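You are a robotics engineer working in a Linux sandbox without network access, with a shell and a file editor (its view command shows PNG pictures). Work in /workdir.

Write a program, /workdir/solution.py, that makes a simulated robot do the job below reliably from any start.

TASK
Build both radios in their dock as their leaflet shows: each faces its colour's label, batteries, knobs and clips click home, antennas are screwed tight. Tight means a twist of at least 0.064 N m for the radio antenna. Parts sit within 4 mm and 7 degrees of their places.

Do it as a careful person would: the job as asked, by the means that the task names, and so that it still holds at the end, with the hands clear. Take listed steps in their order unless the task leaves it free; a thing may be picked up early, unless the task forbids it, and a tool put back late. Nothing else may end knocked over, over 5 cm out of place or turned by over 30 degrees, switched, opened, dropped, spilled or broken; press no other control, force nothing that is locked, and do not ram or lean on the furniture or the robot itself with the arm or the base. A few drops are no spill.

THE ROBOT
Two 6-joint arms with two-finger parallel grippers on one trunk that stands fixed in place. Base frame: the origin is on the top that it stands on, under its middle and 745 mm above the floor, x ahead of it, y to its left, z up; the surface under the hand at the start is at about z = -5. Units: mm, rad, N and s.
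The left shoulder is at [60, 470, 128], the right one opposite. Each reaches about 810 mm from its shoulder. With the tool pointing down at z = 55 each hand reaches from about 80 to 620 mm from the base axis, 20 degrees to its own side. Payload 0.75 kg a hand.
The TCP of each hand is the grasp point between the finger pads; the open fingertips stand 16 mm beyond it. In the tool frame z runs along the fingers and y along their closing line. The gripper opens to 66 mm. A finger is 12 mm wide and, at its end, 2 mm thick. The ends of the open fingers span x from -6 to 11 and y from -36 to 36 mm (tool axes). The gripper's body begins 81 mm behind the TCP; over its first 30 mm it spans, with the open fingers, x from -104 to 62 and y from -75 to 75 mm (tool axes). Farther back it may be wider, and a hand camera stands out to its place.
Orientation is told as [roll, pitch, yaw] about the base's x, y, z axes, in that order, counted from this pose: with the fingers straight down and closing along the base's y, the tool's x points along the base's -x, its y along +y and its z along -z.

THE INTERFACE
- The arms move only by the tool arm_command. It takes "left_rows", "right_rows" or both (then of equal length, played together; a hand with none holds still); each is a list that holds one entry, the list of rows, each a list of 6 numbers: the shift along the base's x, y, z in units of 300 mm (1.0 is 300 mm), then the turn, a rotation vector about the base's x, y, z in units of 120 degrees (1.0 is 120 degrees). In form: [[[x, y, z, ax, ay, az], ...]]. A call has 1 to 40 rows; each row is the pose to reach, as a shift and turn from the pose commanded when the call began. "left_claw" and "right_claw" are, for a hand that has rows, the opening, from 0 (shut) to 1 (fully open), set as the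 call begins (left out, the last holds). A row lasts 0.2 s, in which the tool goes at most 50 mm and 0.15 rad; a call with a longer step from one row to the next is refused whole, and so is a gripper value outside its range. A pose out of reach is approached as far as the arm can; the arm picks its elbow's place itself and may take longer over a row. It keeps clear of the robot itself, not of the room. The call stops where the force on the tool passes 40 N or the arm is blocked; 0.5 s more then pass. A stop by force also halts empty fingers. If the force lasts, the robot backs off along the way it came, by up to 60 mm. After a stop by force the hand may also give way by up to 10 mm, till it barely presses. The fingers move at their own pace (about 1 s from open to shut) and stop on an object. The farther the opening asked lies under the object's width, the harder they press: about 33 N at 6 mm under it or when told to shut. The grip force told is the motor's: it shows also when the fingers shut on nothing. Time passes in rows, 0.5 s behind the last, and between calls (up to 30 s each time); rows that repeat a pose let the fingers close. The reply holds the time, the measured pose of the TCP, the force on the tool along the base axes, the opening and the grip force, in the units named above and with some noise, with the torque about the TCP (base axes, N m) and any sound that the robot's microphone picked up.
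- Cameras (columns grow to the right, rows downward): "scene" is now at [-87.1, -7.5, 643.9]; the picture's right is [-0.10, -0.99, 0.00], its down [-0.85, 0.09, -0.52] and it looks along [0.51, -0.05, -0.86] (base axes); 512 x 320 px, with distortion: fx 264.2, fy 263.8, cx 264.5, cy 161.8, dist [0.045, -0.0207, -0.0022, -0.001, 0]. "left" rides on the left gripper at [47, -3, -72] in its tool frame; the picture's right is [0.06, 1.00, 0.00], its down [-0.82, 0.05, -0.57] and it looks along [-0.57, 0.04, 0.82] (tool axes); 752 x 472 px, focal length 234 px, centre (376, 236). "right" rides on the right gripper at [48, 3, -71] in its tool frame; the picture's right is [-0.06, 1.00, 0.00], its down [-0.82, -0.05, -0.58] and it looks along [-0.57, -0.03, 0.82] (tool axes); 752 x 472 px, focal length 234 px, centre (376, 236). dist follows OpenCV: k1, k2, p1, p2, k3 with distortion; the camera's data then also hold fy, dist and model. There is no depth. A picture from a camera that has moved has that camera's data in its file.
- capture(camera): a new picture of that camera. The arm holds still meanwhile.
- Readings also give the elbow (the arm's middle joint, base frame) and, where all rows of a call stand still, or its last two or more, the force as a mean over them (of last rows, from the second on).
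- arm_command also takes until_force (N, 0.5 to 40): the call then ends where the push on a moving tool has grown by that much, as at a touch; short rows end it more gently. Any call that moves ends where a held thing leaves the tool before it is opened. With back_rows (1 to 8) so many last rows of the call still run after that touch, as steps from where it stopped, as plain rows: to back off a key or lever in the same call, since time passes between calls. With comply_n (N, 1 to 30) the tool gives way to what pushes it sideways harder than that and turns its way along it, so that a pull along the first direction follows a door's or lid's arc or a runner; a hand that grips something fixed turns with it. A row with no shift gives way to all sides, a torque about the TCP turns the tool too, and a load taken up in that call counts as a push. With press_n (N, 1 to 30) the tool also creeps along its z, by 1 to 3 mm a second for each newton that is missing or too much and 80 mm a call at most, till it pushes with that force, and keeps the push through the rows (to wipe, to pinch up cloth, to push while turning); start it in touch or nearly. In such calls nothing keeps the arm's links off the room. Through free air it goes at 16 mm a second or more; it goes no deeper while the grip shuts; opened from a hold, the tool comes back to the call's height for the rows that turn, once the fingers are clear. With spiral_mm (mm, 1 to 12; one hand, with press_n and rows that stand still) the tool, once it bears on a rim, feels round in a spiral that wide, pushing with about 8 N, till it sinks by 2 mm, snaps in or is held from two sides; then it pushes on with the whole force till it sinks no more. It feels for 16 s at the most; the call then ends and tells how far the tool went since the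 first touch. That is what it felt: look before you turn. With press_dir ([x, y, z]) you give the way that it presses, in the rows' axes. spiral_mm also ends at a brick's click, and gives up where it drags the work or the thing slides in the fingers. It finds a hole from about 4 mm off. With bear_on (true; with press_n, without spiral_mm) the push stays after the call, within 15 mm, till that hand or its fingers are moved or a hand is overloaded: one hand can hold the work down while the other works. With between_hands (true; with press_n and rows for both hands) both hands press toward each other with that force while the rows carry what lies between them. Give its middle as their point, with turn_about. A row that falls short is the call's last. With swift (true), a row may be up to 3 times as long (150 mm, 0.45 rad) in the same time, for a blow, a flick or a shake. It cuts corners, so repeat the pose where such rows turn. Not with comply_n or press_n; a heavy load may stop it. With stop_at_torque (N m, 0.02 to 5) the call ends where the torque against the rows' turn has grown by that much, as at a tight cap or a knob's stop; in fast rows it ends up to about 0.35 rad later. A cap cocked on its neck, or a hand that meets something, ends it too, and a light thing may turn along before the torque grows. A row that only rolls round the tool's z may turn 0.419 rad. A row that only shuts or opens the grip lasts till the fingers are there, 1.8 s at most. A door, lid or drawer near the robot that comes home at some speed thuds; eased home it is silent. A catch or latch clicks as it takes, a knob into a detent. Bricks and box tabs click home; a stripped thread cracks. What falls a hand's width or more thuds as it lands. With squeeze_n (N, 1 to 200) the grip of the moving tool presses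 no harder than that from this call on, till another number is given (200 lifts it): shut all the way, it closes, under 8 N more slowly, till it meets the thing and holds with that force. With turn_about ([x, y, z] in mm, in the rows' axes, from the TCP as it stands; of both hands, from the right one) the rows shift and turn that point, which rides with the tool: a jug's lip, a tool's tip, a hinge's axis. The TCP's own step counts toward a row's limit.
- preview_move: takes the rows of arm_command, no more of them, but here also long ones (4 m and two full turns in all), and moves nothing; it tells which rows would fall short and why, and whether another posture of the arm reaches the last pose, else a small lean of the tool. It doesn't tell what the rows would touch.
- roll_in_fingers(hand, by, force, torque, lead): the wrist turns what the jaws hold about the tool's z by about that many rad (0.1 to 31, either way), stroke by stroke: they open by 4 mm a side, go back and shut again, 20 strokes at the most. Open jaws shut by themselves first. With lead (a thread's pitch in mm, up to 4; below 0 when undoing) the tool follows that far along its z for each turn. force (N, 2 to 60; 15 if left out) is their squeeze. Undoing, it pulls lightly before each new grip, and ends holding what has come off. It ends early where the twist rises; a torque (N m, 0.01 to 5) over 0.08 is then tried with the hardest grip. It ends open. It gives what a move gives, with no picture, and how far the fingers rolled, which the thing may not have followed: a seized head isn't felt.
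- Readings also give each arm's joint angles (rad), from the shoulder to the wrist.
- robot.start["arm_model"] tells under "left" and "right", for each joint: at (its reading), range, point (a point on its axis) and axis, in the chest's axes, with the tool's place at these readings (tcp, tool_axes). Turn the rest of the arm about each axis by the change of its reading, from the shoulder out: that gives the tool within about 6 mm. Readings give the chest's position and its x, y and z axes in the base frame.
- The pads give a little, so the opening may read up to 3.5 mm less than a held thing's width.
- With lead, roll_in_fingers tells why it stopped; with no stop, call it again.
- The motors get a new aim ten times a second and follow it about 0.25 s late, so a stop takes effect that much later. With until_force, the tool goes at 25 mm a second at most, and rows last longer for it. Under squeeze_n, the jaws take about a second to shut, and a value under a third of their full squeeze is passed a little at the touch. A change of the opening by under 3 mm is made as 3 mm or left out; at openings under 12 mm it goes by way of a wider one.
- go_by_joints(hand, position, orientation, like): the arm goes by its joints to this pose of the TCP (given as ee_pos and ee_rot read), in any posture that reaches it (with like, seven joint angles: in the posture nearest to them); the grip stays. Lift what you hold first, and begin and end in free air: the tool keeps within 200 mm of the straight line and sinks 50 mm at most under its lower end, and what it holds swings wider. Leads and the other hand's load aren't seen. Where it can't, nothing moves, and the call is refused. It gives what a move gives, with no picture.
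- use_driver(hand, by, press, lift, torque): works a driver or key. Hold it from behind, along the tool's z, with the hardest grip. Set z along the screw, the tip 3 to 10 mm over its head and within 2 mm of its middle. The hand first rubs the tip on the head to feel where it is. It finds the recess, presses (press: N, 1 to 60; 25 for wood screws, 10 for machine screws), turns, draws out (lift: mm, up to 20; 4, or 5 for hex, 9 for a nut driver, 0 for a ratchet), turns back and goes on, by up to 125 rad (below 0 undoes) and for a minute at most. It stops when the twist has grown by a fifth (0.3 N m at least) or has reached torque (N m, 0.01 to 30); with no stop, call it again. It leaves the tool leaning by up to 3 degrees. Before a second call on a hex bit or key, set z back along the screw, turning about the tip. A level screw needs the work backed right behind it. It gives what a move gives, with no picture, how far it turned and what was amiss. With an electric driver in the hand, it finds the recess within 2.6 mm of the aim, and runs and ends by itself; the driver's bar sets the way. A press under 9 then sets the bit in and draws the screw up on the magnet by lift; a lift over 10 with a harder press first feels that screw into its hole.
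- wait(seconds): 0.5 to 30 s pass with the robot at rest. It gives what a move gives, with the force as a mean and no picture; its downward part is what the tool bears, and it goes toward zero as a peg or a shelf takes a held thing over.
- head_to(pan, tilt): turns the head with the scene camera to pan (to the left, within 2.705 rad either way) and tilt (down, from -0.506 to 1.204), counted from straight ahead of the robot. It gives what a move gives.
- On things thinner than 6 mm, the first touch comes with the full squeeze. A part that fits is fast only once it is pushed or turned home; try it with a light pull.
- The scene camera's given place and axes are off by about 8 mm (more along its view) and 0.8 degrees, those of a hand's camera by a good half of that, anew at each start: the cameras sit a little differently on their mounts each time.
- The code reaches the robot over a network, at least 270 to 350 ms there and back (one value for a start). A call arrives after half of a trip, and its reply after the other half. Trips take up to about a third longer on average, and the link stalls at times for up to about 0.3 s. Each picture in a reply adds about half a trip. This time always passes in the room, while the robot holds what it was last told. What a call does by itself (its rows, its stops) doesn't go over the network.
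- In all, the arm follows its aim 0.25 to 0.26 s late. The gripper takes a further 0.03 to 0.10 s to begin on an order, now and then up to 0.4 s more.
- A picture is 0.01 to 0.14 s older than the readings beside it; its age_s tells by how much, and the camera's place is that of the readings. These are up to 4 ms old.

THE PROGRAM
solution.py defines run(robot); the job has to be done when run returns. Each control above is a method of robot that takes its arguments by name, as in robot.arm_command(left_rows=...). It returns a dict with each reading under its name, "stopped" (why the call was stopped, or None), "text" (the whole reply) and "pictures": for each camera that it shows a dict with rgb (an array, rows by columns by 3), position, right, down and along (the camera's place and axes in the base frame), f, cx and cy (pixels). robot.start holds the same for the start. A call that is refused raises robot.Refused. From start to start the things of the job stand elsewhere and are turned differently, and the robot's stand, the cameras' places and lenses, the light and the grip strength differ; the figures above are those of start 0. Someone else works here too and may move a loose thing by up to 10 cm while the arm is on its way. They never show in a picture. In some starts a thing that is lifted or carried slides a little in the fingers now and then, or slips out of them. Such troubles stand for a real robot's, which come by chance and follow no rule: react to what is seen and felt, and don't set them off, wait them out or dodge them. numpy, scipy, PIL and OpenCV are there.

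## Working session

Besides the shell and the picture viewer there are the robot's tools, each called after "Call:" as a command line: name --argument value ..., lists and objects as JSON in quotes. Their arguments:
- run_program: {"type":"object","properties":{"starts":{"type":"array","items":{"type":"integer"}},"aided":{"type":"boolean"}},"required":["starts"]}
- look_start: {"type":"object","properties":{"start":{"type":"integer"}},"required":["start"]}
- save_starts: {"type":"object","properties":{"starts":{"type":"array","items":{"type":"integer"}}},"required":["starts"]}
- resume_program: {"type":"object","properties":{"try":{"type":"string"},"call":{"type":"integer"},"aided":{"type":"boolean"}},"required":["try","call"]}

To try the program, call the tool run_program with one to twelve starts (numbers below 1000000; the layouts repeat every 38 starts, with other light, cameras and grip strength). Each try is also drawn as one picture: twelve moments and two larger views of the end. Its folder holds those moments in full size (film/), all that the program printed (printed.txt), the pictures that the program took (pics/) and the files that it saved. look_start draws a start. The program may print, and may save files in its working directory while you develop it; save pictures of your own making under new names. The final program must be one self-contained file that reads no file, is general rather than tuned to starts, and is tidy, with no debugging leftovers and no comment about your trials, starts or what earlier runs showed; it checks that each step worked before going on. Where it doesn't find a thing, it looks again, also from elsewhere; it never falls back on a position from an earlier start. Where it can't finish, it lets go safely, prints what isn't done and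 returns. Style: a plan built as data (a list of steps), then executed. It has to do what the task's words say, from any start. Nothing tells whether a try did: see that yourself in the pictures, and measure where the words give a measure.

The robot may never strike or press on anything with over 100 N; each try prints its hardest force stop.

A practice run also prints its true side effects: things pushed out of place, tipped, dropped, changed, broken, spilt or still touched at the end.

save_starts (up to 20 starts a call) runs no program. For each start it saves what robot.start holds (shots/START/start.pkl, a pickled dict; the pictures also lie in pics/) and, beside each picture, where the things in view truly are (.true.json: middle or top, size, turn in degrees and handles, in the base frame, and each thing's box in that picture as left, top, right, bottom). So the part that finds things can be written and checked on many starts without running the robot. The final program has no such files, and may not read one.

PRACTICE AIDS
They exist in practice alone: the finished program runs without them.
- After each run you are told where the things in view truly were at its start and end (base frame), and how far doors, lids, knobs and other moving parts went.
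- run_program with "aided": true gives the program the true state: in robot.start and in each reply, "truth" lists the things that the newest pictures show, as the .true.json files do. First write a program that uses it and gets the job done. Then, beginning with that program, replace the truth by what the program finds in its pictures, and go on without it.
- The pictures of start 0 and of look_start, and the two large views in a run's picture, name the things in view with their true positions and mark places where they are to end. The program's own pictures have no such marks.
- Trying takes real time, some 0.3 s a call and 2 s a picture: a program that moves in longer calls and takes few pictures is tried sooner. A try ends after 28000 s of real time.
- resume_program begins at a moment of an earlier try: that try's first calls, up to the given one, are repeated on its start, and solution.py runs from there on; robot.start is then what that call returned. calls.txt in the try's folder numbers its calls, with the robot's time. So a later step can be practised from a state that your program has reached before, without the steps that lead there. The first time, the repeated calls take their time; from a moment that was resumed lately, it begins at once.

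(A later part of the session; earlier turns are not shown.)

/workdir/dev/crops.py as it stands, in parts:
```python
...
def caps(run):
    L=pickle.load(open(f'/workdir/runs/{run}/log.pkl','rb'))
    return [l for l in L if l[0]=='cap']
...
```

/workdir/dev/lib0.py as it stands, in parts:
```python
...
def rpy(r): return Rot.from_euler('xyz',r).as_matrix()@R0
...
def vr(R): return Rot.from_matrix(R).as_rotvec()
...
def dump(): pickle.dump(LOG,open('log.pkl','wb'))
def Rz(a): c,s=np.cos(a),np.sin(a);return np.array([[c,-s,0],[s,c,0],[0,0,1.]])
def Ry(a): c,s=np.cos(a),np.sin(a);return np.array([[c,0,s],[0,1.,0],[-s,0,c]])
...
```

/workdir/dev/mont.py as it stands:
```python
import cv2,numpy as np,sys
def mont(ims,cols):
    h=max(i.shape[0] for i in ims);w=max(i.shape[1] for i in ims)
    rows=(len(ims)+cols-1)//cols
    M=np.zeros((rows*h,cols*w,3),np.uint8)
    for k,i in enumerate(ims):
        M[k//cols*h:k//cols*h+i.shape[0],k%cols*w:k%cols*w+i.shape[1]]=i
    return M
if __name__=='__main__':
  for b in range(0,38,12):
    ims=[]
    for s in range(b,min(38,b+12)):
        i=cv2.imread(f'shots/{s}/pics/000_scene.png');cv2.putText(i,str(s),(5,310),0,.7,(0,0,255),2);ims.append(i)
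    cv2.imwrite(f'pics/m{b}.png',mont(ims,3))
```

View /workdir/pics/a.png

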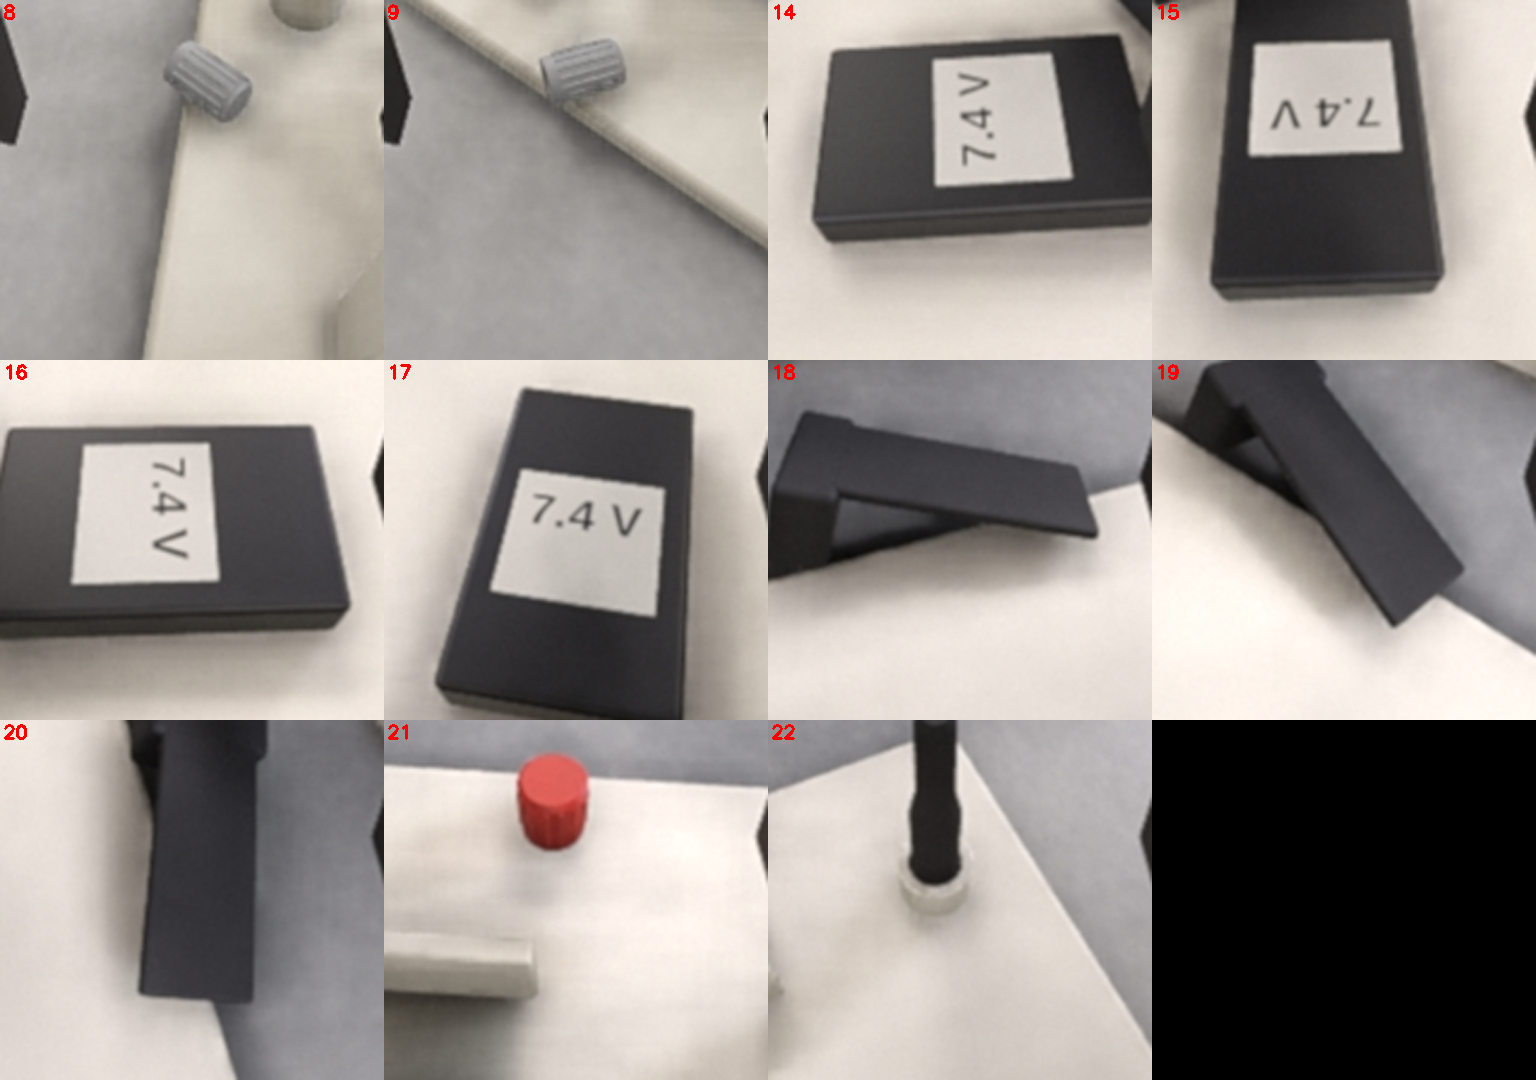

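View /workdir/pics/b.png

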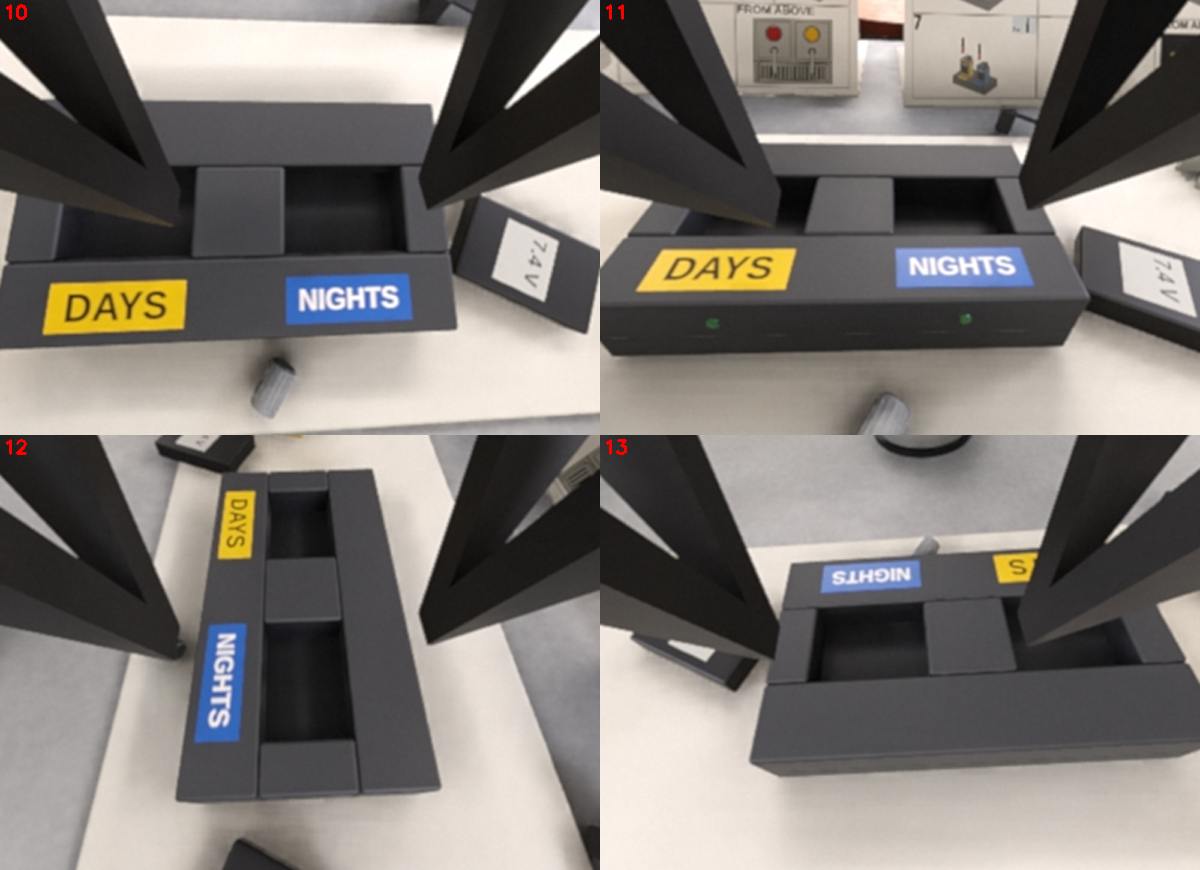

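```bash
cd /workdir; cat > dev/kin0.py <<'E'
from lib0 import *
SH={'left':np.array([60,470,128.]),'right':np.array([60,-470,128.])}
UP=np.array([59.55,0,300]);FORE=300.;TOOL=199.7
SG={'left':np.array([-1,1,1,-1,1,-1]),'right':np.ones(6)}
def joints(o,h): return np.array(o[h+'_joint angles'])[[0,1,3,4,5,6]]*SG[h]
def fk(q,h):
    A=Rz(q[0]);e=SH[h]+A@Ry(q[1])@UP;B=A@Ry(q[1]+q[2]);w=e+B[:,2]*FORE
    R=B@Rz(q[3])@Ry(q[4])@Rz(q[5]);return w+R[:,2]*TOOL,R
def ik(p,R,h,like=None):
    w=p-R[:,2]*TOOL-SH[h];q0=np.arctan2(w[1],w[0]);r=np.hypot(w[0],w[1]);d=np.hypot(r,w[2]);U=np.linalg.norm(UP);o=np.arctan2(UP[0],UP[2])
    a=np.arctan2(r,w[2])-np.arccos(np.clip((U*U+d*d-FORE**2)/(2*U*d),-1,1))
    b=np.arccos(np.clip((d*d-U*U-FORE**2)/(2*U*FORE),-1,1))
    M=(Rz(q0)@Ry(a+b)).T@R
    q=np.array([q0,a-o,b+o,np.arctan2(M[1,2],M[0,2]),np.arccos(np.clip(M[2,2],-1,1)),np.arctan2(M[2,1],-M[2,0])])
    return q
E
python3 - <<'E'
import sys;sys.path.insert(0,'/workdir/dev')
from kin0 import *
np.set_printoptions(precision=1,suppress=True,linewidth=200)
L=pickle.load(open('/workdir/runs/005_start2/log.pkl','rb'))
prev={}
for l in L[:75]:
    if l[0]!='go':continue
    _,h,p,R,o=l
    q=joints(o,h);qi=ik(np.array(o[h+'_ee_pos']),rpy(o[h+'_ee_rot']),h);qc=ik(p,R,h)
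    print(h[0],(q-qi)*1000,'err',(qi-qc)*1000,'moved',((qc-prev.get(h,qc))*1000).astype(int),o['chest position']);prev[h]=qc
c=[l for l in L if l[0]=='cap'][0][4];print({k:v for k,v in c.items() if k not in('pictures','truth')},c['truth'][0])
for l in L[:30]:
    if l[0]=='go':o=l[4];continue
    c=l[4]['pictures'][l[1]];h=l[1];R=rpy(o[h+'_ee_rot']);print(R.T@(c['position']-o[h+'_ee_pos']),vr(R.T@np.c_[c['right'],c['down'],c['along']])*1000)
E
```

```text
l [ 0.8  0.7 -1.4  0.1  1.3  1.3] err [0. 0. 0. 0. 0. 0.] moved [0 0 0 0 0 0] [0.2, -0.1, 128.0]
l [ 0.3  1.5 -1.  -0.6  2.4 -1.5] err [  9.3  -6.4  -5.8 -14.8  13.7   4. ] moved [-511  124  274  156 -337 1513] [0.2, -0.1, 128.0]
l [ 0.7  0.7  1.5  1.8 -0.  -0.9] err [  8.9  -7.4  -7.3 -15.6  16.4   8.8] moved [   0   23   97    2 -119  -19] [0.2, -0.1, 128.0]
l [ 0.1 -0.2 -1.6 -0.1  2.2  0.5] err [  9.6  15.3   4.8 -13.3   9.8  11. ] moved [  0 -23 -97  -2 119  19] [0.2, -0.1, 128.0]
l [-1.9 -1.4 -1.   2.6  0.9  0.3] err [  6.1  13.2 -13.5  -4.3  20.7   1.5] moved [ 481  -92  187 -690 -115  608] [0.2, -0.1, 128.0]
l [ 0.9  0.2  0.8 -0.6 -0.5  1.4] err [  7.2  -1.2 -10.5  -1.5  30.    2.6] moved [   0   56  124  -24 -154   96] [0.2, -0.1, 128.0]
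l [ 0.3 -0.1 -1.1  0.3  1.5 -0. ] err [  9.8  23.    8.7 -11.   13.   11.9] moved [   0  -56 -124   24  154  -96] [0.2, -0.1, 128.0]
l [-0.6  0.  -0.9 -0.2  1.2  2.3] err [  9.    6.2  -3.6 -15.7   9.   12.5] moved [ -283  -257   200   342  -297 -1152] [0.2, -0.1, 128.0]
l [ 0.3  1.  -0.2  1.5  1.6  0.9] err [  8.1 -14.9   0.8  -9.1   9.4  10.8] moved [   0   41  121  -20 -159   38] [0.2, -0.1, 128.0]
l [-0.6 -0.   0.7  1.9 -0.8 -1.6] err [  9.    6.2  13.8 -17.8   4.1  16.4] moved [   0  -41 -121   20  159  -38] [0.2, -0.1, 128.0]
l [ 1.  -0.4 -0.2 -0.5  0.6  0.9] err [ -0.8 -12.   14.6  -0.7  -3.1   2.6] moved [ -329    11    -9   397     8 -1208] [0.2, -0.1, 128.0]
l [-0.4 -0.2 -1.1 -1.5  0.4  2.9] err [ -1.5 -16.4   0.1   2.9   8.   -0.2] moved [   0   41  121   21 -158  -41] [0.2, -0.1, 128.0]
l [-2.  -0.3  0.5  0.5  0.6 -1.1] err [  0.2   3.9  20.9   5.3 -10.   -2.3] moved [   0  -41 -121  -21  158   41] [0.2, -0.1, 128.0]
l [ 0.6 -0.5  0.7 -1.  -1.   1.6] err [-12.1  -7.6  12.7  15.9   2.5  -5.7] moved [ -29  265 -294  -32  293 -811] [0.2, -0.1, 128.0]
l [ 0.9  0.5 -1.2 -1.1  1.2  1.6] err [-12.4 -10.4   3.   12.5   5.7 -11.5] moved [   0   26  100    5 -125  -23] [0.2, -0.1, 128.0]
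l [ 1.   0.6 -1.3 -1.6  1.3 -0.6] err [-12.5  12.3  10.8  16.5   2.3 -10.5] moved [   0  -26 -100   -5  125   23] [0.2, -0.1, 128.0]
l [ 0.5 -0.1 -2.3 -1.5  0.7 -0.2] err [-5.5  1.5  8.4 13.6 10.3  5. ] moved [ -49  247 -279  102  268 -774] [0.2, -0.1, 128.0]
l [ 0.9 -0.8  0.9 -1.  -1.5  2.4] err [-5.9  4.5 -9.7 14.  17.7 -1.3] moved [   0   28  115    0 -138  -39] [0.2, -0.1, 128.0]
l [ 0.4 -1.8  0.7 -0.7 -0.9  1. ] err [-5.4 27.1  4.5 12.8 12.9 -3.2] moved [   0  -28 -115    0  138   39] [0.2, -0.1, 128.0]
l [ 0.6  0.5  0.7 -1.3 -1.4  2. ] err [ -9.5  19.4 -17.6  27.3  17.4 -24.5] moved [ 472 -248  334 -722 -351  579] [0.2, -0.1, 128.0]
l [ 0.1 -0.3  1.4 -1.  -1.2 -1. ] err [ -9.1  -3.4 -13.7  22.9  17.6 -22.3] moved [  0  23  72 -12 -86  43] [0.2, -0.1, 128.0]
l [ 1.  -1.4  0.8 -1.3 -0.8  3. ] err [ -9.9  17.4   3.3  17.3   7.8 -18.5] moved [  0 -23 -72  12  86 -43] [0.2, -0.1, 128.0]
l [-0.4 -0.4  2.2 -0.3 -1.8 -0.3] err [ -7.4  11.5  -7.7   7.3  10.6 -10. ] moved [126 -77  20 444 110  23] [0.2, -0.1, 128.0]
l [-0.7 -0.2  0.1 -1.9  2.   1.7] err [ -7.2 -12.6  -1.3  11.9  14.5 -15. ] moved [   0  152  283    0 -436    0] [0.2, -0.1, 128.0]
l [ 0.3  0.9 -1.2 -2.6 -0.   1.4] err [ -7.2  10.2   5.7  12.6  10.8 -12.7] moved [   0 -152 -283    0  436    0] [0.2, -0.1, 128.0]
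l [-0.3 -0.8 -0.7 -1.5  0.6 -1.7] err [-4.4  3.9 -2.   4.5  0.3 -8.1] moved [  58 -109  108    0    0 1158] [0.2, -0.1, 128.0]
l [-0.4 -1.7  0.5 -2.3 -0.1  2.6] err [ -0.3 -19.2   3.    5.3   5.   -3.3] moved [   0  162  293    0 -455    0] [0.2, -0.1, 128.0]
l [-0.1  0.5 -0.4 -1.1  1.2  0.5] err [-2.6  0.6 20.7  4.1 -9.3 -6.2] moved [   0 -162 -293    0  455    0] [0.2, -0.1, 128.0]
l [-0.4 -1.   0.9  0.8 -0.6  0.1] err [  7.3  -6.9  10.  -10.8   9.    5.7] moved [ 128    9   -8    0    0 1175] [0.2, -0.1, 128.0]
l [-0.9 -0.  -0.7 -0.6  1.3  0.7] err [  7.8 -17.3  -3.3 -13.4  18.4  10. ] moved [   0  161  292    0 -454    0] [0.2, -0.1, 128.0]
r [-0.8  0.2 -1.4  1.1  0.5 -1.7] err [0. 0. 0. 0. 0. 0.] moved [0 0 0 0 0 0] [0.2, -0.1, 128.0]
r [-1.   0.9  0.5  2.1 -0.7 -0.9] err [  7.9  -5.   15.7 -22.1  -5.3  -1.1] moved [ 963  657 -572  324   62 1135] [0.2, -0.1, 128.0]
r [ 0.5 -1.1  1.2  0.5 -1.   0.1] err [  8.4  15.1  14.8 -15.6  -1.7   7.1] moved [   0  -20  220  -14 -190  -63] [0.2, -0.1, 128.0]
r [ 0.2 -1.5  1.4  0.  -2.  -0.6] err [  6.7  -8.6  23.8 -22.1  -6.1  -5.4] moved [   0   20 -220   14  190   63] [0.2, -0.1, 128.0]
r [ 0.3 -1.5  1.1  0.1 -0.4 -0.2] err [  8.6  31.4 -15.5  -3.4  19.2  -4.5] moved [ 416 -293  479 -667 -380  347] [0.2, -0.1, 128.0]
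r [ 0.5  0.1  0.7  1.9  0.2 -0.6] err [ 10.3   4.6 -18.6  -7.9  23.1   0.2] moved [   0   39  207  -14 -231   86] [0.2, -0.1, 128.0]
r [-0.9 -0.7  1.8 -0.2 -1.6  0.4] err [  7.7  34.6  -2.2 -13.1  10.4   5.9] moved [   0  -39 -207   14  231  -86] [0.2, -0.1, 128.0]
r [-0.3  0.7 -1.  -1.5  1.9 -0.3] err [-2.3 -5.9 10.8  4.5 -5.2  3.3] moved [ -311   -13   -19   347    66 -1893] [0.2, -0.1, 128.0]
r [ 0.7  0.5  0.3  0.3  0.2 -0.4] err [ -1.3 -12.2   7.6   4.7  -1.    1.4] moved [   0   17  176    0 -194    0] [0.2, -0.1, 128.0]
r [-1.1  0.3 -0.6 -0.6  0.9 -1.1] err [ -1.5   3.5  26.5   3.6 -13.2   4.1] moved [   0  -17 -176    0  194    0] [0.2, -0.1, 128.0]
r [-0.2 -1.6  1.4 -1.5 -2.3 -0.2] err [-2.4  7.6 -5.3 15.5 18.7  2.9] moved [  -46   187  -297     0   109 -1617] [0.2, -0.1, 128.0]
r [ 0.7 -1.   1.3 -0.6 -1.2 -0.1] err [ -1.3  17.2 -22.3  14.6  34.5   2.9] moved [   0   -6  213    0 -206    0] [0.2, -0.1, 128.0]
r [ 0.9  0.3  0.2 -0.1  0.6  0.3] err [ -1.5  16.1 -10.9  14.1  25.2   2.5] moved [   0   -2 -132    0  134    0] [0.2, -0.1, 128.0]
r [-0.8  0.2 -0.6 -0.3 -1.2 -1.3] err [ -5.5  22.3 -16.1  14.3  22.8 -12.5] moved [ -52 -533  755    0 -222  401] [0.2, -0.1, 128.0]
r [ 0.2  1.  -1.   0.5  0.5  0.1] err [ -8.4  -6.  -14.4  15.5  30.3 -14.9] moved [   0  139  251    0 -391    0] [0.2, -0.1, 128.0]
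r [ 0.8 -0.4  0.4 -1.8 -0.8 -0.2] err [-11.1  24.9  -6.1  15.8  17.4 -13.5] moved [   0 -139 -251    0  391    0] [0.2, -0.1, 128.0]
r [0.8 0.2 0.3 0.  1.9 0.8] err [ 1.1  7.3 -1.  -0.   0.7 -2.1] moved [  54  -50   58    0   -7 1625] [0.2, -0.1, 128.0]
r [-0.2  1.   0.7 -0.   0.8 -0.2] err [  3.1 -16.4   4.4   0.    1.   -0.1] moved [   0  144  254    0 -399    0] [0.2, -0.1, 128.0]
r [ 0.5  0.7 -1.2  0.1  1.9 -1.5] err [-0.6  0.8 17.5 -0.1 -2.3 -1.9] moved [   0 -144 -254    0  399    0] [0.2, -0.1, 128.0]
r [ 0.5 -0.2  1.3  1.5 -0.6 -0.5] err [  9.4  -2.2   3.8 -17.5  13.4  12.3] moved [  44   61  -70    0    8 1614] [0.2, -0.1, 128.0]
r [ 1.1  1.1 -1.   0.2  0.6 -1.3] err [ 12.8  -8.7  -1.2 -16.2  12.8  20.2] moved [   0  138  251    0 -389    0] [0.2, -0.1, 128.0]
r [ 0.3 -0.2  1.2  0.6 -2.6 -1. ] err [  9.6  20.8   1.8 -17.6   8.3  12.9] moved [   0 -138 -251    0  389    0] [0.2, -0.1, 128.0]
r [-1.3  1.3 -0.8  1.1 -0.6 -2.1] err [ 6.9  6.9 -8.1 -6.1 31.7 -1.1] moved [ -44   48  -58    0    9 1334] [0.2, -0.1, 128.0]
r [-0.2  0.2 -1.1  1.2 -0.3 -0.2] err [  7.9  -1.7 -16.7  -4.2  37.    3. ] moved [   0  132  249    0 -382    0] [0.2, -0.1, 128.0]
r [-0.8 -1.4  0.6  1.5 -1.4 -0.8] err [  4.4  30.6 -12.5  -6.5  30.5   1.6] moved [   0 -132 -249    0  382    0] [0.2, -0.1, 128.0]
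r [ 0.1 -0.2 -0.5 -0.3  1.2 -0.7] err [  8.6  -3.2   8.1 -13.7   5.9  14.5] moved [ -306   270  -366     0    95 -1876] [0.2, -0.1, 128.0]
r [-0.9  0.7 -2.2  1.4  2.7 -1.8] err [ 10.7 -11.3   3.3 -13.4   7.2  15.5] moved [   0  117  281    0 -398    0] [0.2, -0.1, 128.0]
{'stopped': None, 'text': 'taken', 'taken': ''} {'name': 'yellow radio body', 'centre': [289.0, 203.0, 61.0], 'size': [56.0, 40.0, 118.0], 'yaw': -27.0, 'tilt': 0, 'foot_top_z': [2.0, 120.0]}
[ 47.3  -2.5 -70.7] [-489.3 -462.8 1457.9]
[ 47.1  -2.6 -70.5] [-491.3 -461.9 1457.8]
[ 47.2  -2.7 -70.8] [-488.4 -461.3 1458.7]
[ 47.1  -2.7 -70.6] [-488.8 -461.5 1459.4]
[ 47.3  -2.6 -70.6] [-490.4 -459.4 1459.9]
[ 46.6  -2.6 -70.7] [-491.  -460.  1460.3]
[ 47.2  -2.4 -70.6] [-489.9 -460.5 1457.2]
```

```bash
cd /workdir; mkdir -p src; cat > src/a_geometry.py <<'E'
import itertools

import cv2
import numpy as np
from scipy.spatial import ConvexHull
from scipy.spatial.transform import Rotation

# ---------------------------------------------------------------- poses (4 x 4, mm)

DEG = np.pi / 180
X, Y, Z = np.eye(3)


def unit(v):
    v = np.asarray(v, float)
    return v / np.maximum(np.linalg.norm(v, axis=-1, keepdims=True), 1e-9)


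def length(v):
    return np.linalg.norm(v, axis=-1)


def rot(vector):
    return cv2.Rodrigues(np.array(vector, float))[0]


def rotvec(matrix):
    return Rotation.from_matrix(matrix[..., :3, :3]).as_rotvec()


def pose(place=(0, 0, 0), turn=np.eye(3)):
    result = np.eye(4)
    result[:3, :3], result[:3, 3] = turn, place
    return result


def inv(frame):
    return pose(-frame[:3, :3].T @ frame[:3, 3], frame[:3, :3].T)


def carry(frame, points):
    return np.asarray(points, float) @ frame[:3, :3].T + frame[:3, 3]


def moved(frame, shift, turn=(0, 0, 0)):
    """The frame shifted, and turned about its own origin, along the outer axes."""
    return pose(frame[:3, 3] + shift, rot(turn) @ frame[:3, :3])


def change(start, end):
    """The shift and turn, as six numbers, with which moved() leads from start to end."""
    return np.r_[end[:3, 3] - start[:3, 3], rotvec(end[:3, :3] @ start[:3, :3].T)]


def swing(a, b):
    """The shortest turn that takes direction a to direction b."""
    axis = np.cross(a, b)
    return unit(axis) * np.arctan2(length(axis), np.dot(a, b))


def axes(z, y):
    """The orientation with this z axis whose y axis is nearest to y."""
    x = unit(np.cross(y, z))
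    return np.stack([x, np.cross(unit(z), x), unit(z)], -1)


# ---------------------------------------------------------------- shapes

# Each ink is the mix of red, green and blue that is higher inside an outline than outside.
NONE, DARK, LIGHT, YELLOW, BLUE, RED, GREY = range(7)
INKS = np.array([[0, 0, 0], [-.33, -.34, -.33], [.33, .34, .33], [.5, .5, -1], [-1, 0, 1],
                 [1, -.5, -.5], [.33, .34, .33]], np.float32)


class Solid:
    """A convex piece: the hull of some corners, grown by a rounding."""

    def __init__(self, corners, ink=NONE, rounding=0.0, spacing=2.5):
        self.corners, self.ink, self.rounding = np.array(corners, float), ink, rounding
        hull = ConvexHull(self.corners)
        planes = hull.equations[np.unique(hull.equations.round(3) + 0.0, axis=0, return_index=True)[1]]
        self.normals, self.offsets = planes[:, :3], planes[:, 3] - rounding
        edges = {}
        for i, near in enumerate(hull.neighbors):
            for j in near:
                one, other = hull.equations[i, :3], hull.equations[j, :3]
                if i < j and one @ other < 0.9999:
                    edges[tuple(sorted(set(hull.simplices[i]) & set(hull.simplices[j])))] = one, other
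        samples = []
        for (i, j), (one, other) in sorted(edges.items()):
            a, run = self.corners[i], self.corners[j] - self.corners[i]
            count = int(length(run) / spacing + 0.731)
            samples += [(a + run * (k + .5) / count, unit(run), one, other) for k in range(count)]
        self.samples = np.array(samples).reshape(-1, 4, 3)

    def distance(self, points):
        return (points @ self.normals.T + self.offsets).max(-1)

    def entry(self, eye, points):
        """At what share of the way from the eye to each point the piece begins (inf: missed)."""
        slope, height = (points - eye) @ self.normals.T, self.normals @ eye + self.offsets
        cut = -height / np.where(np.abs(slope) < 1e-9, 1e-9, slope)
        near, far = np.where(slope < 0, cut, 0).max(1), np.where(slope >= 0, cut, np.inf).min(1)
        return np.where(near < far, near, np.inf)

    def outline(self, eye):
        """Points of the outline as seen from the eye, and the way out of it at each."""
        point, run, one, other = self.samples.transpose(1, 0, 2)
        ray = point - eye
        rim = ((ray * one).sum(1) + self.rounding) * ((ray * other).sum(1) + self.rounding) < 0
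        out = unit(np.cross(run[rim], ray[rim]))
        out *= np.sign((out * (one + other)[rim]).sum(1))[:, None]
        return point[rim] + self.rounding * out, out


def box(x, y, z, ink=NONE, rounding=0.0, spacing=2.5):
    spans = [(min(s) + rounding, max(s) - rounding) for s in (x, y, z)]
    return Solid(list(itertools.product(*spans)), ink, rounding, spacing)


def lathe(x, y, rings, ink=NONE, rounding=0.0, spacing=2.0, sides=20):
    """An upright round piece; rings are (height, radius)."""
    angles = (np.arange(sides) + .5) * 2 * np.pi / sides
    low, high = rings[0][0] + rounding, rings[-1][0] - rounding
    return Solid([(x + (r - rounding) * np.cos(a), y + (r - rounding) * np.sin(a), np.clip(z, low, high))
                  for z, r in rings for a in angles], ink, rounding, spacing)
E
cat > dev/vis0.py <<'E'
import sys,pickle
sys.path[:0]=['/workdir/src','/workdir/dev']
from a_geometry import *
from mont import mont
np.set_printoptions(precision=2,suppress=True,linewidth=200)
class Thing:
    def __init__(s,name,solids,T,sig=None): s.name=name;s.solids=solids;s.pose=T;s.prior=T.copy();s.sig=sig
class View:
    def __init__(s,p):
        s.rgb=p['rgb'];s.img=s.rgb.astype(np.float32);s.f=p['f'];s.c=np.array([p['cx'],p['cy']])-.5
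        s.pose=pose(p['position'],Rotation.from_matrix(np.c_[p['right'],p['down'],p['along']]).as_matrix());s.prior=s.pose.copy();s.sig=np.r_[[30]*3,[.2]*3]
        s.mask=np.zeros(s.rgb.shape[:2],np.uint8)
    def project(s,P):
        q=carry(inv(s.pose),P);return s.f*q[:,:2]/np.maximum(q[:,2:],1e-3)+s.c
    def ray(s,uv): return np.c_[(np.atleast_2d(uv)-s.c)/s.f,np.ones(len(np.atleast_2d(uv)))]@s.pose[:3,:3].T
    def ground(s,uv,z):
        r=s.ray(uv);e=s.pose[:3,3];return e+r*((z-e[2])/r[:,2:])
def outline(v,t,things):
    eye=carry(inv(t.pose),v.pose[:3,3]);P=[];O=[];K=[];I=[]
    for k,s in enumerate(t.solids):
        if s.ink==NONE:continue
        p,o=s.outline(eye);P.append(p);O.append(o);K+= [k]*len(p);I+=[s.ink]*len(p)
    P=np.vstack(P);O=np.vstack(O);K=np.array(K);I=np.array(I,int)
    W=carry(t.pose,P);uv=v.project(W);h,w=v.mask.shape
    ok=(uv[:,0]>3)&(uv[:,0]<w-4)&(uv[:,1]>3)&(uv[:,1]<h-4)
    ok[ok]=v.mask[uv[ok,1].astype(int),uv[ok,0].astype(int)]==0
    Wo=carry(t.pose,P+.3*O)
    for u in things:
        iv=inv(u.pose);e=carry(iv,v.pose[:3,3]);q=carry(iv,Wo)
        for k,s in enumerate(u.solids):
            i=np.flatnonzero(ok&~((K==k)&(u is t)))
            ok[i]=s.entry(e,q[i])>.998
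    return np.flatnonzero(ok),P[ok],O[ok],I[ok]
def allpts(v,t,solids):
    eye=carry(inv(t.pose),v.pose[:3,3]);return np.vstack([s.outline(eye)[0] for s in solids if s.ink!=NONE])
def search(v,W,O,I,reach):
    uv=v.project(W);n=unit((O@v.pose[:3,:3])[:,:2])
    st=.5 if reach<8 else 1.
    s=np.arange(-reach-1.5,reach+1.6,st)
    m=(uv[:,None]+n[:,None]*s[None,:,None]).astype(np.float32);tt=np.c_[-n[:,1],n[:,0]][:,None].astype(np.float32)
    pr=sum(cv2.remap(v.img,m+k*tt,None,cv2.INTER_LINEAR,borderMode=cv2.BORDER_REPLICATE) for k in(-1,0,1))/3
    mk=cv2.remap(v.mask,m,None,cv2.INTER_NEAREST)
    c=(pr*INKS[I][:,None]).sum(2);k=int(1/st)
    g=(c[:,:-2*k]-c[:,2*k:]);s=s[k:-k];lum=pr.mean(2)[:,k:-k]
    g[I==GREY]=abs(g[I==GREY]);g[mk[:,k:-k]>0]=0
    pk=(g[:,1:-1]>=g[:,:-2])&(g[:,1:-1]>g[:,2:])
    rel=g/(lum+15)
    sc=np.where(pk,np.sqrt(np.maximum(rel[:,1:-1],0))*np.exp(-.5*(s[1:-1]/reach)**2),0)
    j=sc.argmax(1)+1;r=np.arange(len(j))
    a,b,d=g[r,j-1],g[r,j],g[r,j+1]
    off=s[j]+st*np.clip(.5*(a-d)/np.minimum(a-2*b+d,-1e-6),-.5,.5)
    w=np.clip((rel[r,j]-.04)/.2,0,1)*(sc.max(1)>0)
    return uv,n,off,w
def fit(views,things,reaches,par=None,build=None,free=(),verbose=False):
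    for reach in reaches:
        var=[x for x in views+things if x.sig is not None];ix={id(x):6*k for k,x in enumerate(var)};N=6*len(var)+len(free)
        H=np.zeros((N,N));b=np.zeros(N);tot=[]
        for x in var:
            i=ix[id(x)];H[i:i+6,i:i+6]+=np.diag(1/x.sig**2);b[i:i+6]+=change(x.pose,x.prior)/x.sig**2
        for k in range(len(free)):H[6*len(var)+k,6*len(var)+k]+=1
        alt=[build({**par,f:par[f]+1e-4},f.split('_')[0]) for f in free]
        for v in views:
            for t in things:
                idx,P,O,I=outline(v,t,things)
                if len(P)<3:continue
                W=carry(t.pose,P);O=O@t.pose[:3,:3].T
                uv,n,off,w=search(v,W,O,I,reach)
                sc=max(reach/4,.5);w=w/(1+(off/sc)**2)**2/sc**2
                G=O*(v.f/carry(inv(v.pose),W)[:,2]/length((O@v.pose[:3,:3])[:,:2]))[:,None]
                J=np.zeros((len(P),N))
                if id(t) in ix:J[:,ix[id(t)]:ix[id(t)]+6]=np.c_[G,np.cross(W-t.pose[:3,3],G)]
                if id(v) in ix:J[:,ix[id(v)]:ix[id(v)]+6]=-np.c_[G,np.cross(W-v.pose[:3,3],G)]
                for k,f in enumerate(free):
                    if f.split('_')[0]==t.name:
                        A=allpts(v,t,alt[k]);B=allpts(v,t,t.solids)
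                        if A.shape==B.shape:J[:,6*len(var)+k]=(((A-B)[idx]/1e-4)@t.pose[:3,:3].T*G).sum(1)
                H+=J.T@(J*w[:,None]);b+=J.T@(w*off);tot+=list(abs(off[w>0]))
        d=np.linalg.solve(H,b)
        for x in var:i=ix[id(x)];x.pose=moved(x.pose,d[i:i+3],d[i+3:i+6])
        for k,f in enumerate(free):par[f]+=d[6*len(var)+k]
        if free:
            for t in things:t.solids=build(par,t.name)
        if verbose:print(reach,len(tot),np.median(tot))
def draw(v,things,z=2,bx=None,tag=None):
    bx=bx or (0,0,v.rgb.shape[1],v.rgb.shape[0])
    im=cv2.resize(v.rgb[bx[1]:bx[3],bx[0]:bx[2],::-1],None,fx=z,fy=z,interpolation=cv2.INTER_CUBIC)
    for t in things:
        if all(s.ink==NONE for s in t.solids):continue
        idx,P,O,I=outline(v,t,things)
        for p in (v.project(carry(t.pose,P))+.5-bx[:2])*z-.5:cv2.circle(im,(int(p[0]*8),int(p[1]*8)),6,(0,255,0),-1,cv2.LINE_AA,3)
    if tag is not None: cv2.putText(im,str(tag),(3,18),0,.6,(0,0,255),2)
    return im
def load(run):
    L=pickle.load(open(f'/workdir/runs/{run}/log.pkl','rb'));V=[]
    for l in L:
        if l[0]=='cap':
            v=View(list(l[4]['pictures'].values())[0]);v.hand=l[1];v.read=o;v.truth=l[4].get('truth');v.cmd=pose(l[2],l[3]);V.append(v)
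        else:o=l[4]
    return V
def finger_masks(V):
    for h in('left','right'):
        vs=[v for v in V if v.hand==h]
        if not vs:continue
        m=(np.percentile([v.rgb.max(2) for v in vs],80,axis=0)<75).astype(np.uint8);m[:150]=0
        m=cv2.dilate(cv2.morphologyEx(m,cv2.MORPH_OPEN,np.ones((3,3))),np.ones((11,11)))
        for v in vs:v.mask=m
E
cat > dev/model0.py <<'E'
from vis0 import *
par=dict(dock_px=48,dock_pw=29,dock_y0=-19,dock_y1=23,dock_lx=48,dock_lw=28,dock_l0=-49,dock_l1=-27,dock_r=1.5,dock_br=1.,
 dock_sx=245,dock_sw=18,dock_sy=75,dock_sg=9,dock_st=4,dock_sh=20,dock_qx=310,dock_qw=15,dock_q0=-20,dock_q1=-4,dock_ar=11,dock_ah=12,
 body_y1=2,body_h=110,body_r=3,body_lh=30,body_lw=28,body_lr=2,body_rh=85,body_ri=25,body_ry=18,body_sx=19,body_sy=-9,body_sr=3,body_s0=45,body_s1=100,body_sw=22,body_t0=65,body_t1=90,body_tw=6,
 bat_r=1.5,bat_lw=19,bat_l0=-15,bat_l1=15,clip_h=22,clip_w=12,clip_t=3,clip_r=1.5,grey_R=7.4,grey_r=.5,red_R=7.4,red_r=.5,ant_r0=7.5,ant_h0=14,ant_r1=5.5,ant_h1=45,ant_h2=50,ant_r2=4,ant_r3=3.5)
def build(p,n):
    g=lambda k:p[n+'_'+k]
    if n=='dock':
        S=[box((-100,100),(-55,55),(0,42),DARK,g('r'),4),box((-380,380),(-110,130),(-10,0),LIGHT,g('br'),8)]
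        for s,ink in((-1,YELLOW),(1,BLUE)):
            S+=[box((s*g('lx')-g('lw'),s*g('lx')+g('lw')),(g('l0'),g('l1')),(42.1,42.3),ink),box((s*g('px')-g('pw'),s*g('px')+g('pw')),(g('y0'),g('y1')),(42,42.05),DARK)]
            for k in(-1,1):S+=[box((s*g('sx')-g('sw'),s*g('sx')+g('sw')),(g('sy')+k*g('sg'),g('sy')+k*(g('sg')+g('st'))),(0,g('sh')),GREY,.5)]
            S+=[box((s*g('qx')-g('qw'),s*g('qx')+g('qw')),(g('q0'),g('q1')),(0,62),GREY,1),lathe(s*345,70,[(0,g('ar')),(g('ah'),g('ar'))],GREY)]
        return S
    if n=='body':
        S=[box((-28,28),(-20,g('y1')),(-59,g('h')-59),YELLOW,g('r')),box((-g('lw'),g('lw')),(-3,20),(-59,g('lh')-59),YELLOW,g('lr'))]
        for s in(-1,1):S+=[box((s*g('ri'),s*28),(0,g('ry')),(g('lh')-61,g('rh')-59),YELLOW,.5)]
        S+=[lathe(s*g('sx'),g('sy'),[(g('h')-59,g('sr')),(59,g('sr'))],BLUE if s>=0 else NONE,.5,1.,12) for s in(-1,0,1)]
        S+=[box((-g('sw'),g('sw')),(-20.3,-20.1),(g('s0')-59,g('s1')-59),DARK),box((-28.3,-28.1),(g('sy')-g('tw'),g('sy')+g('tw')),(g('t0')-59,g('t1')-59),DARK)]
        return S
    if n=='bat':return [box((-24,24),(-8,8),(-39,39),DARK,g('r')),box((-g('lw'),g('lw')),(8.1,8.3),(g('l0'),g('l1')),LIGHT)]
    if n=='clip':return [box((-15,15),(-10.5,10.5),(g('h'),34),DARK,g('r')),box((-g('w'),g('w')),(10.5-g('t'),10.5),(-34,g('h')+1),DARK,.4)]
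    if n=='grey':return [lathe(0,0,[(-11,g('R')),(11,g('R'))],GREY,g('r'))]
    if n=='red':return [lathe(0,0,[(-8.5,g('R')),(8.5,g('R'))],RED,g('r'))]
    if n=='ant':return [lathe(0,0,[(-42.5,g('r0')),(g('h0')-42.5,g('r0'))],DARK),lathe(0,0,[(g('h0')-42.5,g('r1')),(g('h1')-42.5,g('r1')),(g('h2')-42.5,g('r2'))],DARK),lathe(0,0,[(g('h2')-44,g('r2')),(42.5,g('r3'))],DARK,1.)]
NM={'yellow radio body':'body','battery pack':'bat','belt clip':'clip','grey channel knob':'grey','red volume knob':'red','radio antenna':'ant','twin radio dock':'dock'}
def things_of(truth,par):
    T=[]
    for t in truth:
        if t['name'] in NM:
            n=NM[t['name']];P=pose(t['centre'],rot(Z*t['yaw']*DEG)@rot(X*t['tilt']*DEG))
            if n=='dock':P[2,3]-=21
            T.append(Thing(n,build(par,n),P,np.r_[.4,.4,.4,.002,.002,.006]));T[-1].sig0=T[-1].sig
    return T
E
python3 - <<'E'
import sys;sys.path.insert(0,'/workdir/dev')
from model0 import *
V=load('005_start2');finger_masks(V)
tr={}
for v in V:
    for t in v.truth:tr[(t['name'],round(t['centre'][1]/20))]=t
T=things_of(tr.values(),par);print([t.name for t in T])
for t in T:t.sig=None
for k,v in enumerate(V):
    v.sig=np.r_[[8]*3,[.08]*3]
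    fit([v],T,[25,20,15,12,10,8,6,4,3,3]);print(k,change(v.prior,v.pose)*[1,1,1,57,57,57])
pickle.dump((V,T),open('/tmp/vt.pkl','wb'))
cv2.imwrite('/workdir/pics/a.png',mont([draw(V[k],T,1,(130,0,630,350),k) for k in (0,2,4,6,7,9,10,12,18)],3))
E
```

```text
['body', 'bat', 'grey', 'red', 'clip', 'ant', 'bat', 'grey', 'red', 'clip', 'ant', 'dock']
0 [ 4.43  1.56  8.26  1.42 -0.66 -0.31]
1 [ 4.17  5.54  1.86  1.34  0.17 -1.01]
2 [ 1.25  5.32  2.33  1.17 -0.37 -0.88]
3 [-3.21  3.68  3.26  1.04 -1.14 -0.62]
4 [-3.11 -1.07  4.12  1.13 -1.11 -0.41]
5 [-4.28 -7.13  2.42  1.26 -1.71 -0.37]
6 [-4.33 -3.17  4.35  1.7  -0.85 -0.8 ]
7 [-3.43 -4.91  4.3   1.76 -0.45 -1.02]
8 [-1.68  3.29  4.39  0.63 -0.02 -0.82]
9 [ 1.15  4.62  7.38  1.43  0.44 -0.73]
10 [ 7.69 -3.62 -1.97 -1.37  0.99  2.05]
11 [  8.12 -10.05   5.92  -0.78   1.24   1.32]
12 [ 6.36 -0.7  -1.96 -1.6   0.43  1.58]
13 [ 3.99  1.98 -6.17 -1.78  2.01  1.7 ]
14 [ 1.61 -6.49 -5.89  0.74  1.79 -0.53]
15 [ 9.71 -3.98 -0.35 -0.88  1.58  1.63]
16 [ 3.24 -9.29 -1.7  -0.96 -0.19  1.37]
17 [ 1.39 -5.44 -1.63 -1.59  0.83  0.93]
18 [-8.82 -4.87 -7.11 -2.32 -5.49  1.35]
19 [ 1.45 -2.05 -3.33 -1.72 -1.79  1.4 ]
20 [ 6.5   0.12 -3.12 -0.88  1.21  1.46]
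21 [ 4.5  -1.44  0.22 -1.6   1.5   0.06]
22 [ 2.51 -0.97  8.38 -1.36  2.25  1.22]
```

View /workdir/pics/a.png

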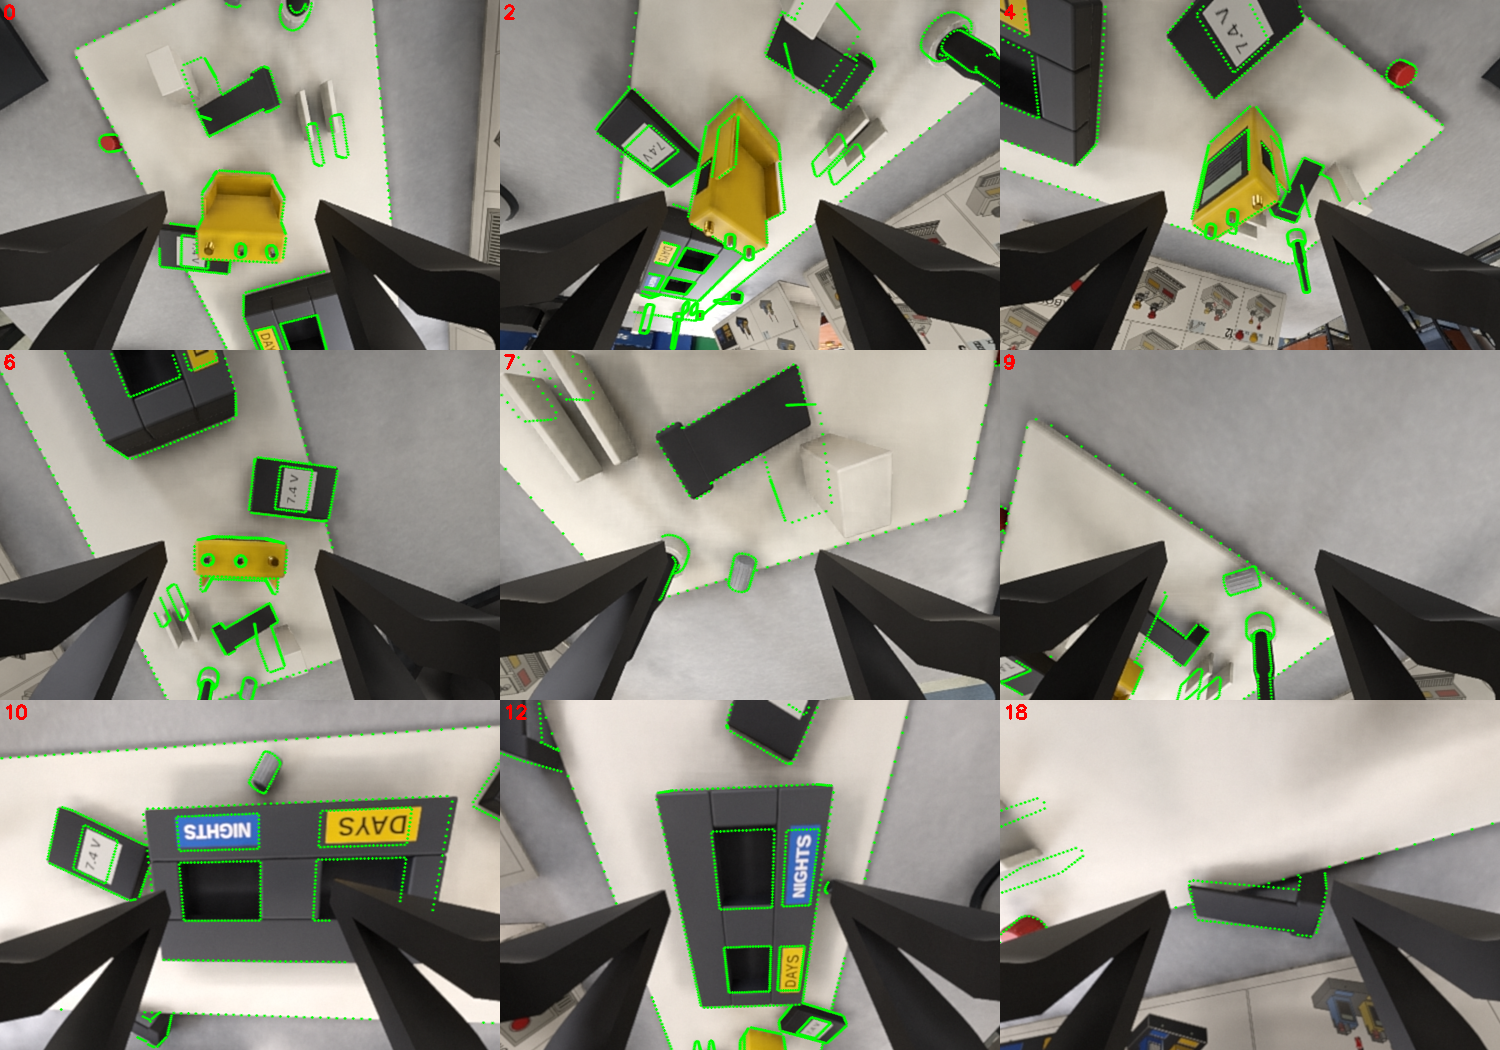

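```bash
cd /workdir; python3 - <<'E'
import sys;sys.path.insert(0,'/workdir/dev')
from model0 import *
V,T=pickle.load(open('/tmp/vt.pkl','rb'))
D=inv(T[-1].pose)
print(carry(D,V[7].ground(np.array([[842,468],[890,450],[891,526],[845,536]])-[500-130,350],64)))
print(carry(D,V[0].ground(np.array([[300,90],[309,138],[323,82],[331,130]])+[130,0],22)))
print(carry(D,V[7].ground(np.array([[582,481],[601,472],[618,465],[636,455]])-[500-130,350],2)))
print(carry(D,V[7].ground(np.array([[582,481],[601,472],[618,465],[636,455]])-[500-130,350],22)))
E
```

```text
[[-313.06  -24.15   62.  ]
 [-312.86  -37.79   62.  ]
 [-337.88  -38.6    62.  ]
 [-336.35  -22.99   62.  ]]
[[-290.64   58.51   20.  ]
 [-253.1    57.83   20.  ]
 [-290.18   77.16   20.  ]
 [-253.36   77.11   20.  ]]
[[-290.25   95.04    0.  ]
 [-290.02   81.94    0.  ]
 [-290.24   70.99    0.  ]
 [-289.45   59.06    0.  ]]
[[-290.08   81.28   20.  ]
 [-289.88   70.05   20.  ]
 [-290.08   60.68   20.  ]
 [-289.4    50.45   20.  ]]
```

```bash
cd /workdir; cat > /tmp/t.py <<'E'
import sys;sys.path.insert(0,'/workdir/dev')
from model0 import *
V,T=pickle.load(open('/tmp/vt.pkl','rb'))
par.update(dock_sx=272,dock_sy=70,dock_qx=325,dock_qw=12,dock_q0=-38,dock_q1=-23,bat_l0=-19,bat_l1=11)
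for t in T:t.solids=build(par,t.name)
for k in range(10,23):
    v=V[k];tcp=np.array(v.read['right_ee_pos'])
    R=rot(np.array([-1.3,1,1.5])*DEG);v.pose=pose(tcp+R@(v.prior[:3,3]-tcp)+[3,-3,-3],R@v.prior[:3,:3]);p=v.prior;v.prior=v.pose.copy();v.sig=np.r_[[4]*3,[.01]*3]
    fit([v],T,[20,20,15,15,12,10,8,6,4,3,3]);v.prior=p;v.sig=np.r_[[8]*3,[.08]*3]
for t in T:t.sig=t.sig0*(3 if t.name in('clip','grey') else 1)
T[9].sig=np.r_[1,1,1,.2,.2,.2]
fit(V,T,[6,6,4,4,3,3,2,2,2,2],par,build,list(par),True)
print({k:round(float(x),1) for k,x in par.items()})
for k,v in enumerate(V):print(k,change(v.prior,v.pose)*[1,1,1,57,57,57])
pickle.dump((V,T,par),open('/tmp/vt2.pkl','wb'))
cv2.imwrite('/workdir/pics/a.png',mont([draw(V[k],T,2,(250,90,500,300),k) for k in (1,2,3,4,5,11,17,19,22)],3))
E
time python3 /tmp/t.py
```

```text
6 17455 0.7687024176120758
6 17093 0.4014415815472603
4 16840 0.3044853061437607
4 16810 0.27761753648519516
3 16656 0.25735702365636826
3 16686 0.2469424083828926
2 16294 0.22898019105196
2 16301 0.22296209633350372
2 16312 0.21848882734775543
2 16313 0.21428334712982178
{'dock_px': 49.8, 'dock_pw': 29.3, 'dock_y0': -21.2, 'dock_y1': 21.4, 'dock_lx': 50.0, 'dock_lw': 28.4, 'dock_l0': -49.4, 'dock_l1': -29.7, 'dock_r': 2.8, 'dock_br': 2.8, 'dock_sx': 270.2, 'dock_sw': 19.8, 'dock_sy': 70.1, 'dock_sg': 9.0, 'dock_st': 4.0, 'dock_sh': 18.2, 'dock_qx': 325.1, 'dock_qw': 12.1, 'dock_q0': -38.1, 'dock_q1': -22.2, 'dock_ar': 12.0, 'dock_ah': 9.5, 'body_y1': 2.3, 'body_h': 110.7, 'body_r': 4.7, 'body_lh': 25.3, 'body_lw': 27.9, 'body_lr': 3.8, 'body_rh': 84.2, 'body_ri': 25.1, 'body_ry': 13.4, 'body_sx': 19.3, 'body_sy': -8.9, 'body_sr': 2.9, 'body_s0': 44.1, 'body_s1': 101.8, 'body_sw': 21.7, 'body_t0': 59.2, 'body_t1': 89.4, 'body_tw': 5.9, 'bat_r': 2.8, 'bat_lw':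 17.4, 'bat_l0': -19.3, 'bat_l1': 11.4, 'clip_h': 21.2, 'clip_w': 11.8, 'clip_t': 2.1, 'clip_r': 2.8, 'grey_R': 7.3, 'grey_r': 1.5, 'red_R': 6.9, 'red_r': 1.6, 'ant_r0': 8.3, 'ant_h0': 16.2, 'ant_r1': 7.1, 'ant_h1': 46.4, 'ant_h2': 54.3, 'ant_r2': 5.3, 'ant_r3': 4.6}
0 [ 4.4   1.7   7.52  1.35 -0.7  -0.41]
1 [ 4.54  4.72  1.7   1.32  0.16 -1.2 ]
2 [ 0.98  6.28  3.18  1.21 -0.26 -0.91]
3 [-2.73  4.27  3.07  0.96 -1.03 -0.58]
4 [-3.88 -0.65  3.16  1.07 -1.3  -0.44]
5 [-2.81 -5.5   2.47  1.17 -1.46 -0.39]
6 [-3.19 -2.47  4.04  1.6  -0.59 -0.82]
7 [-3.5  -4.27  3.48  1.59 -0.51 -0.94]
8 [-3.96  2.36  4.76  1.05 -0.37 -1.01]
9 [ 0.87  4.29  6.41  1.3   0.19 -0.99]
10 [ 5.48 -5.38 -3.1  -1.41  0.53  2.04]
11 [ 7.25 -6.3  -1.   -2.69 -0.09  0.97]
12 [ 6.17 -0.22 -1.58 -1.67  0.45  1.54]
13 [-0.46  0.16 -3.43 -1.68  0.86  1.56]
14 [ 1.86 -0.   -2.92 -1.43  1.07  1.44]
15 [ 6.96 -2.32 -1.36 -1.73  0.34  1.47]
16 [ 4.93 -7.54 -3.84 -2.32  0.38  1.51]
17 [ 0.12 -5.89 -4.4  -2.08  0.95  1.4 ]
18 [ 5.02 -6.5  -1.73 -1.71  1.06  1.47]
19 [ 5.75 -3.59 -2.61 -1.39  0.24  1.48]
20 [ 7.01 -1.03 -2.11 -1.01  1.49  1.49]
21 [ 4.82 -4.05 -0.89 -1.37  0.9   1.34]
22 [ 4.33 -5.26 -0.41 -1.2   1.54  1.42]
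real	0m30.394s
user	0m48.556s
sys	0m0.367s
```

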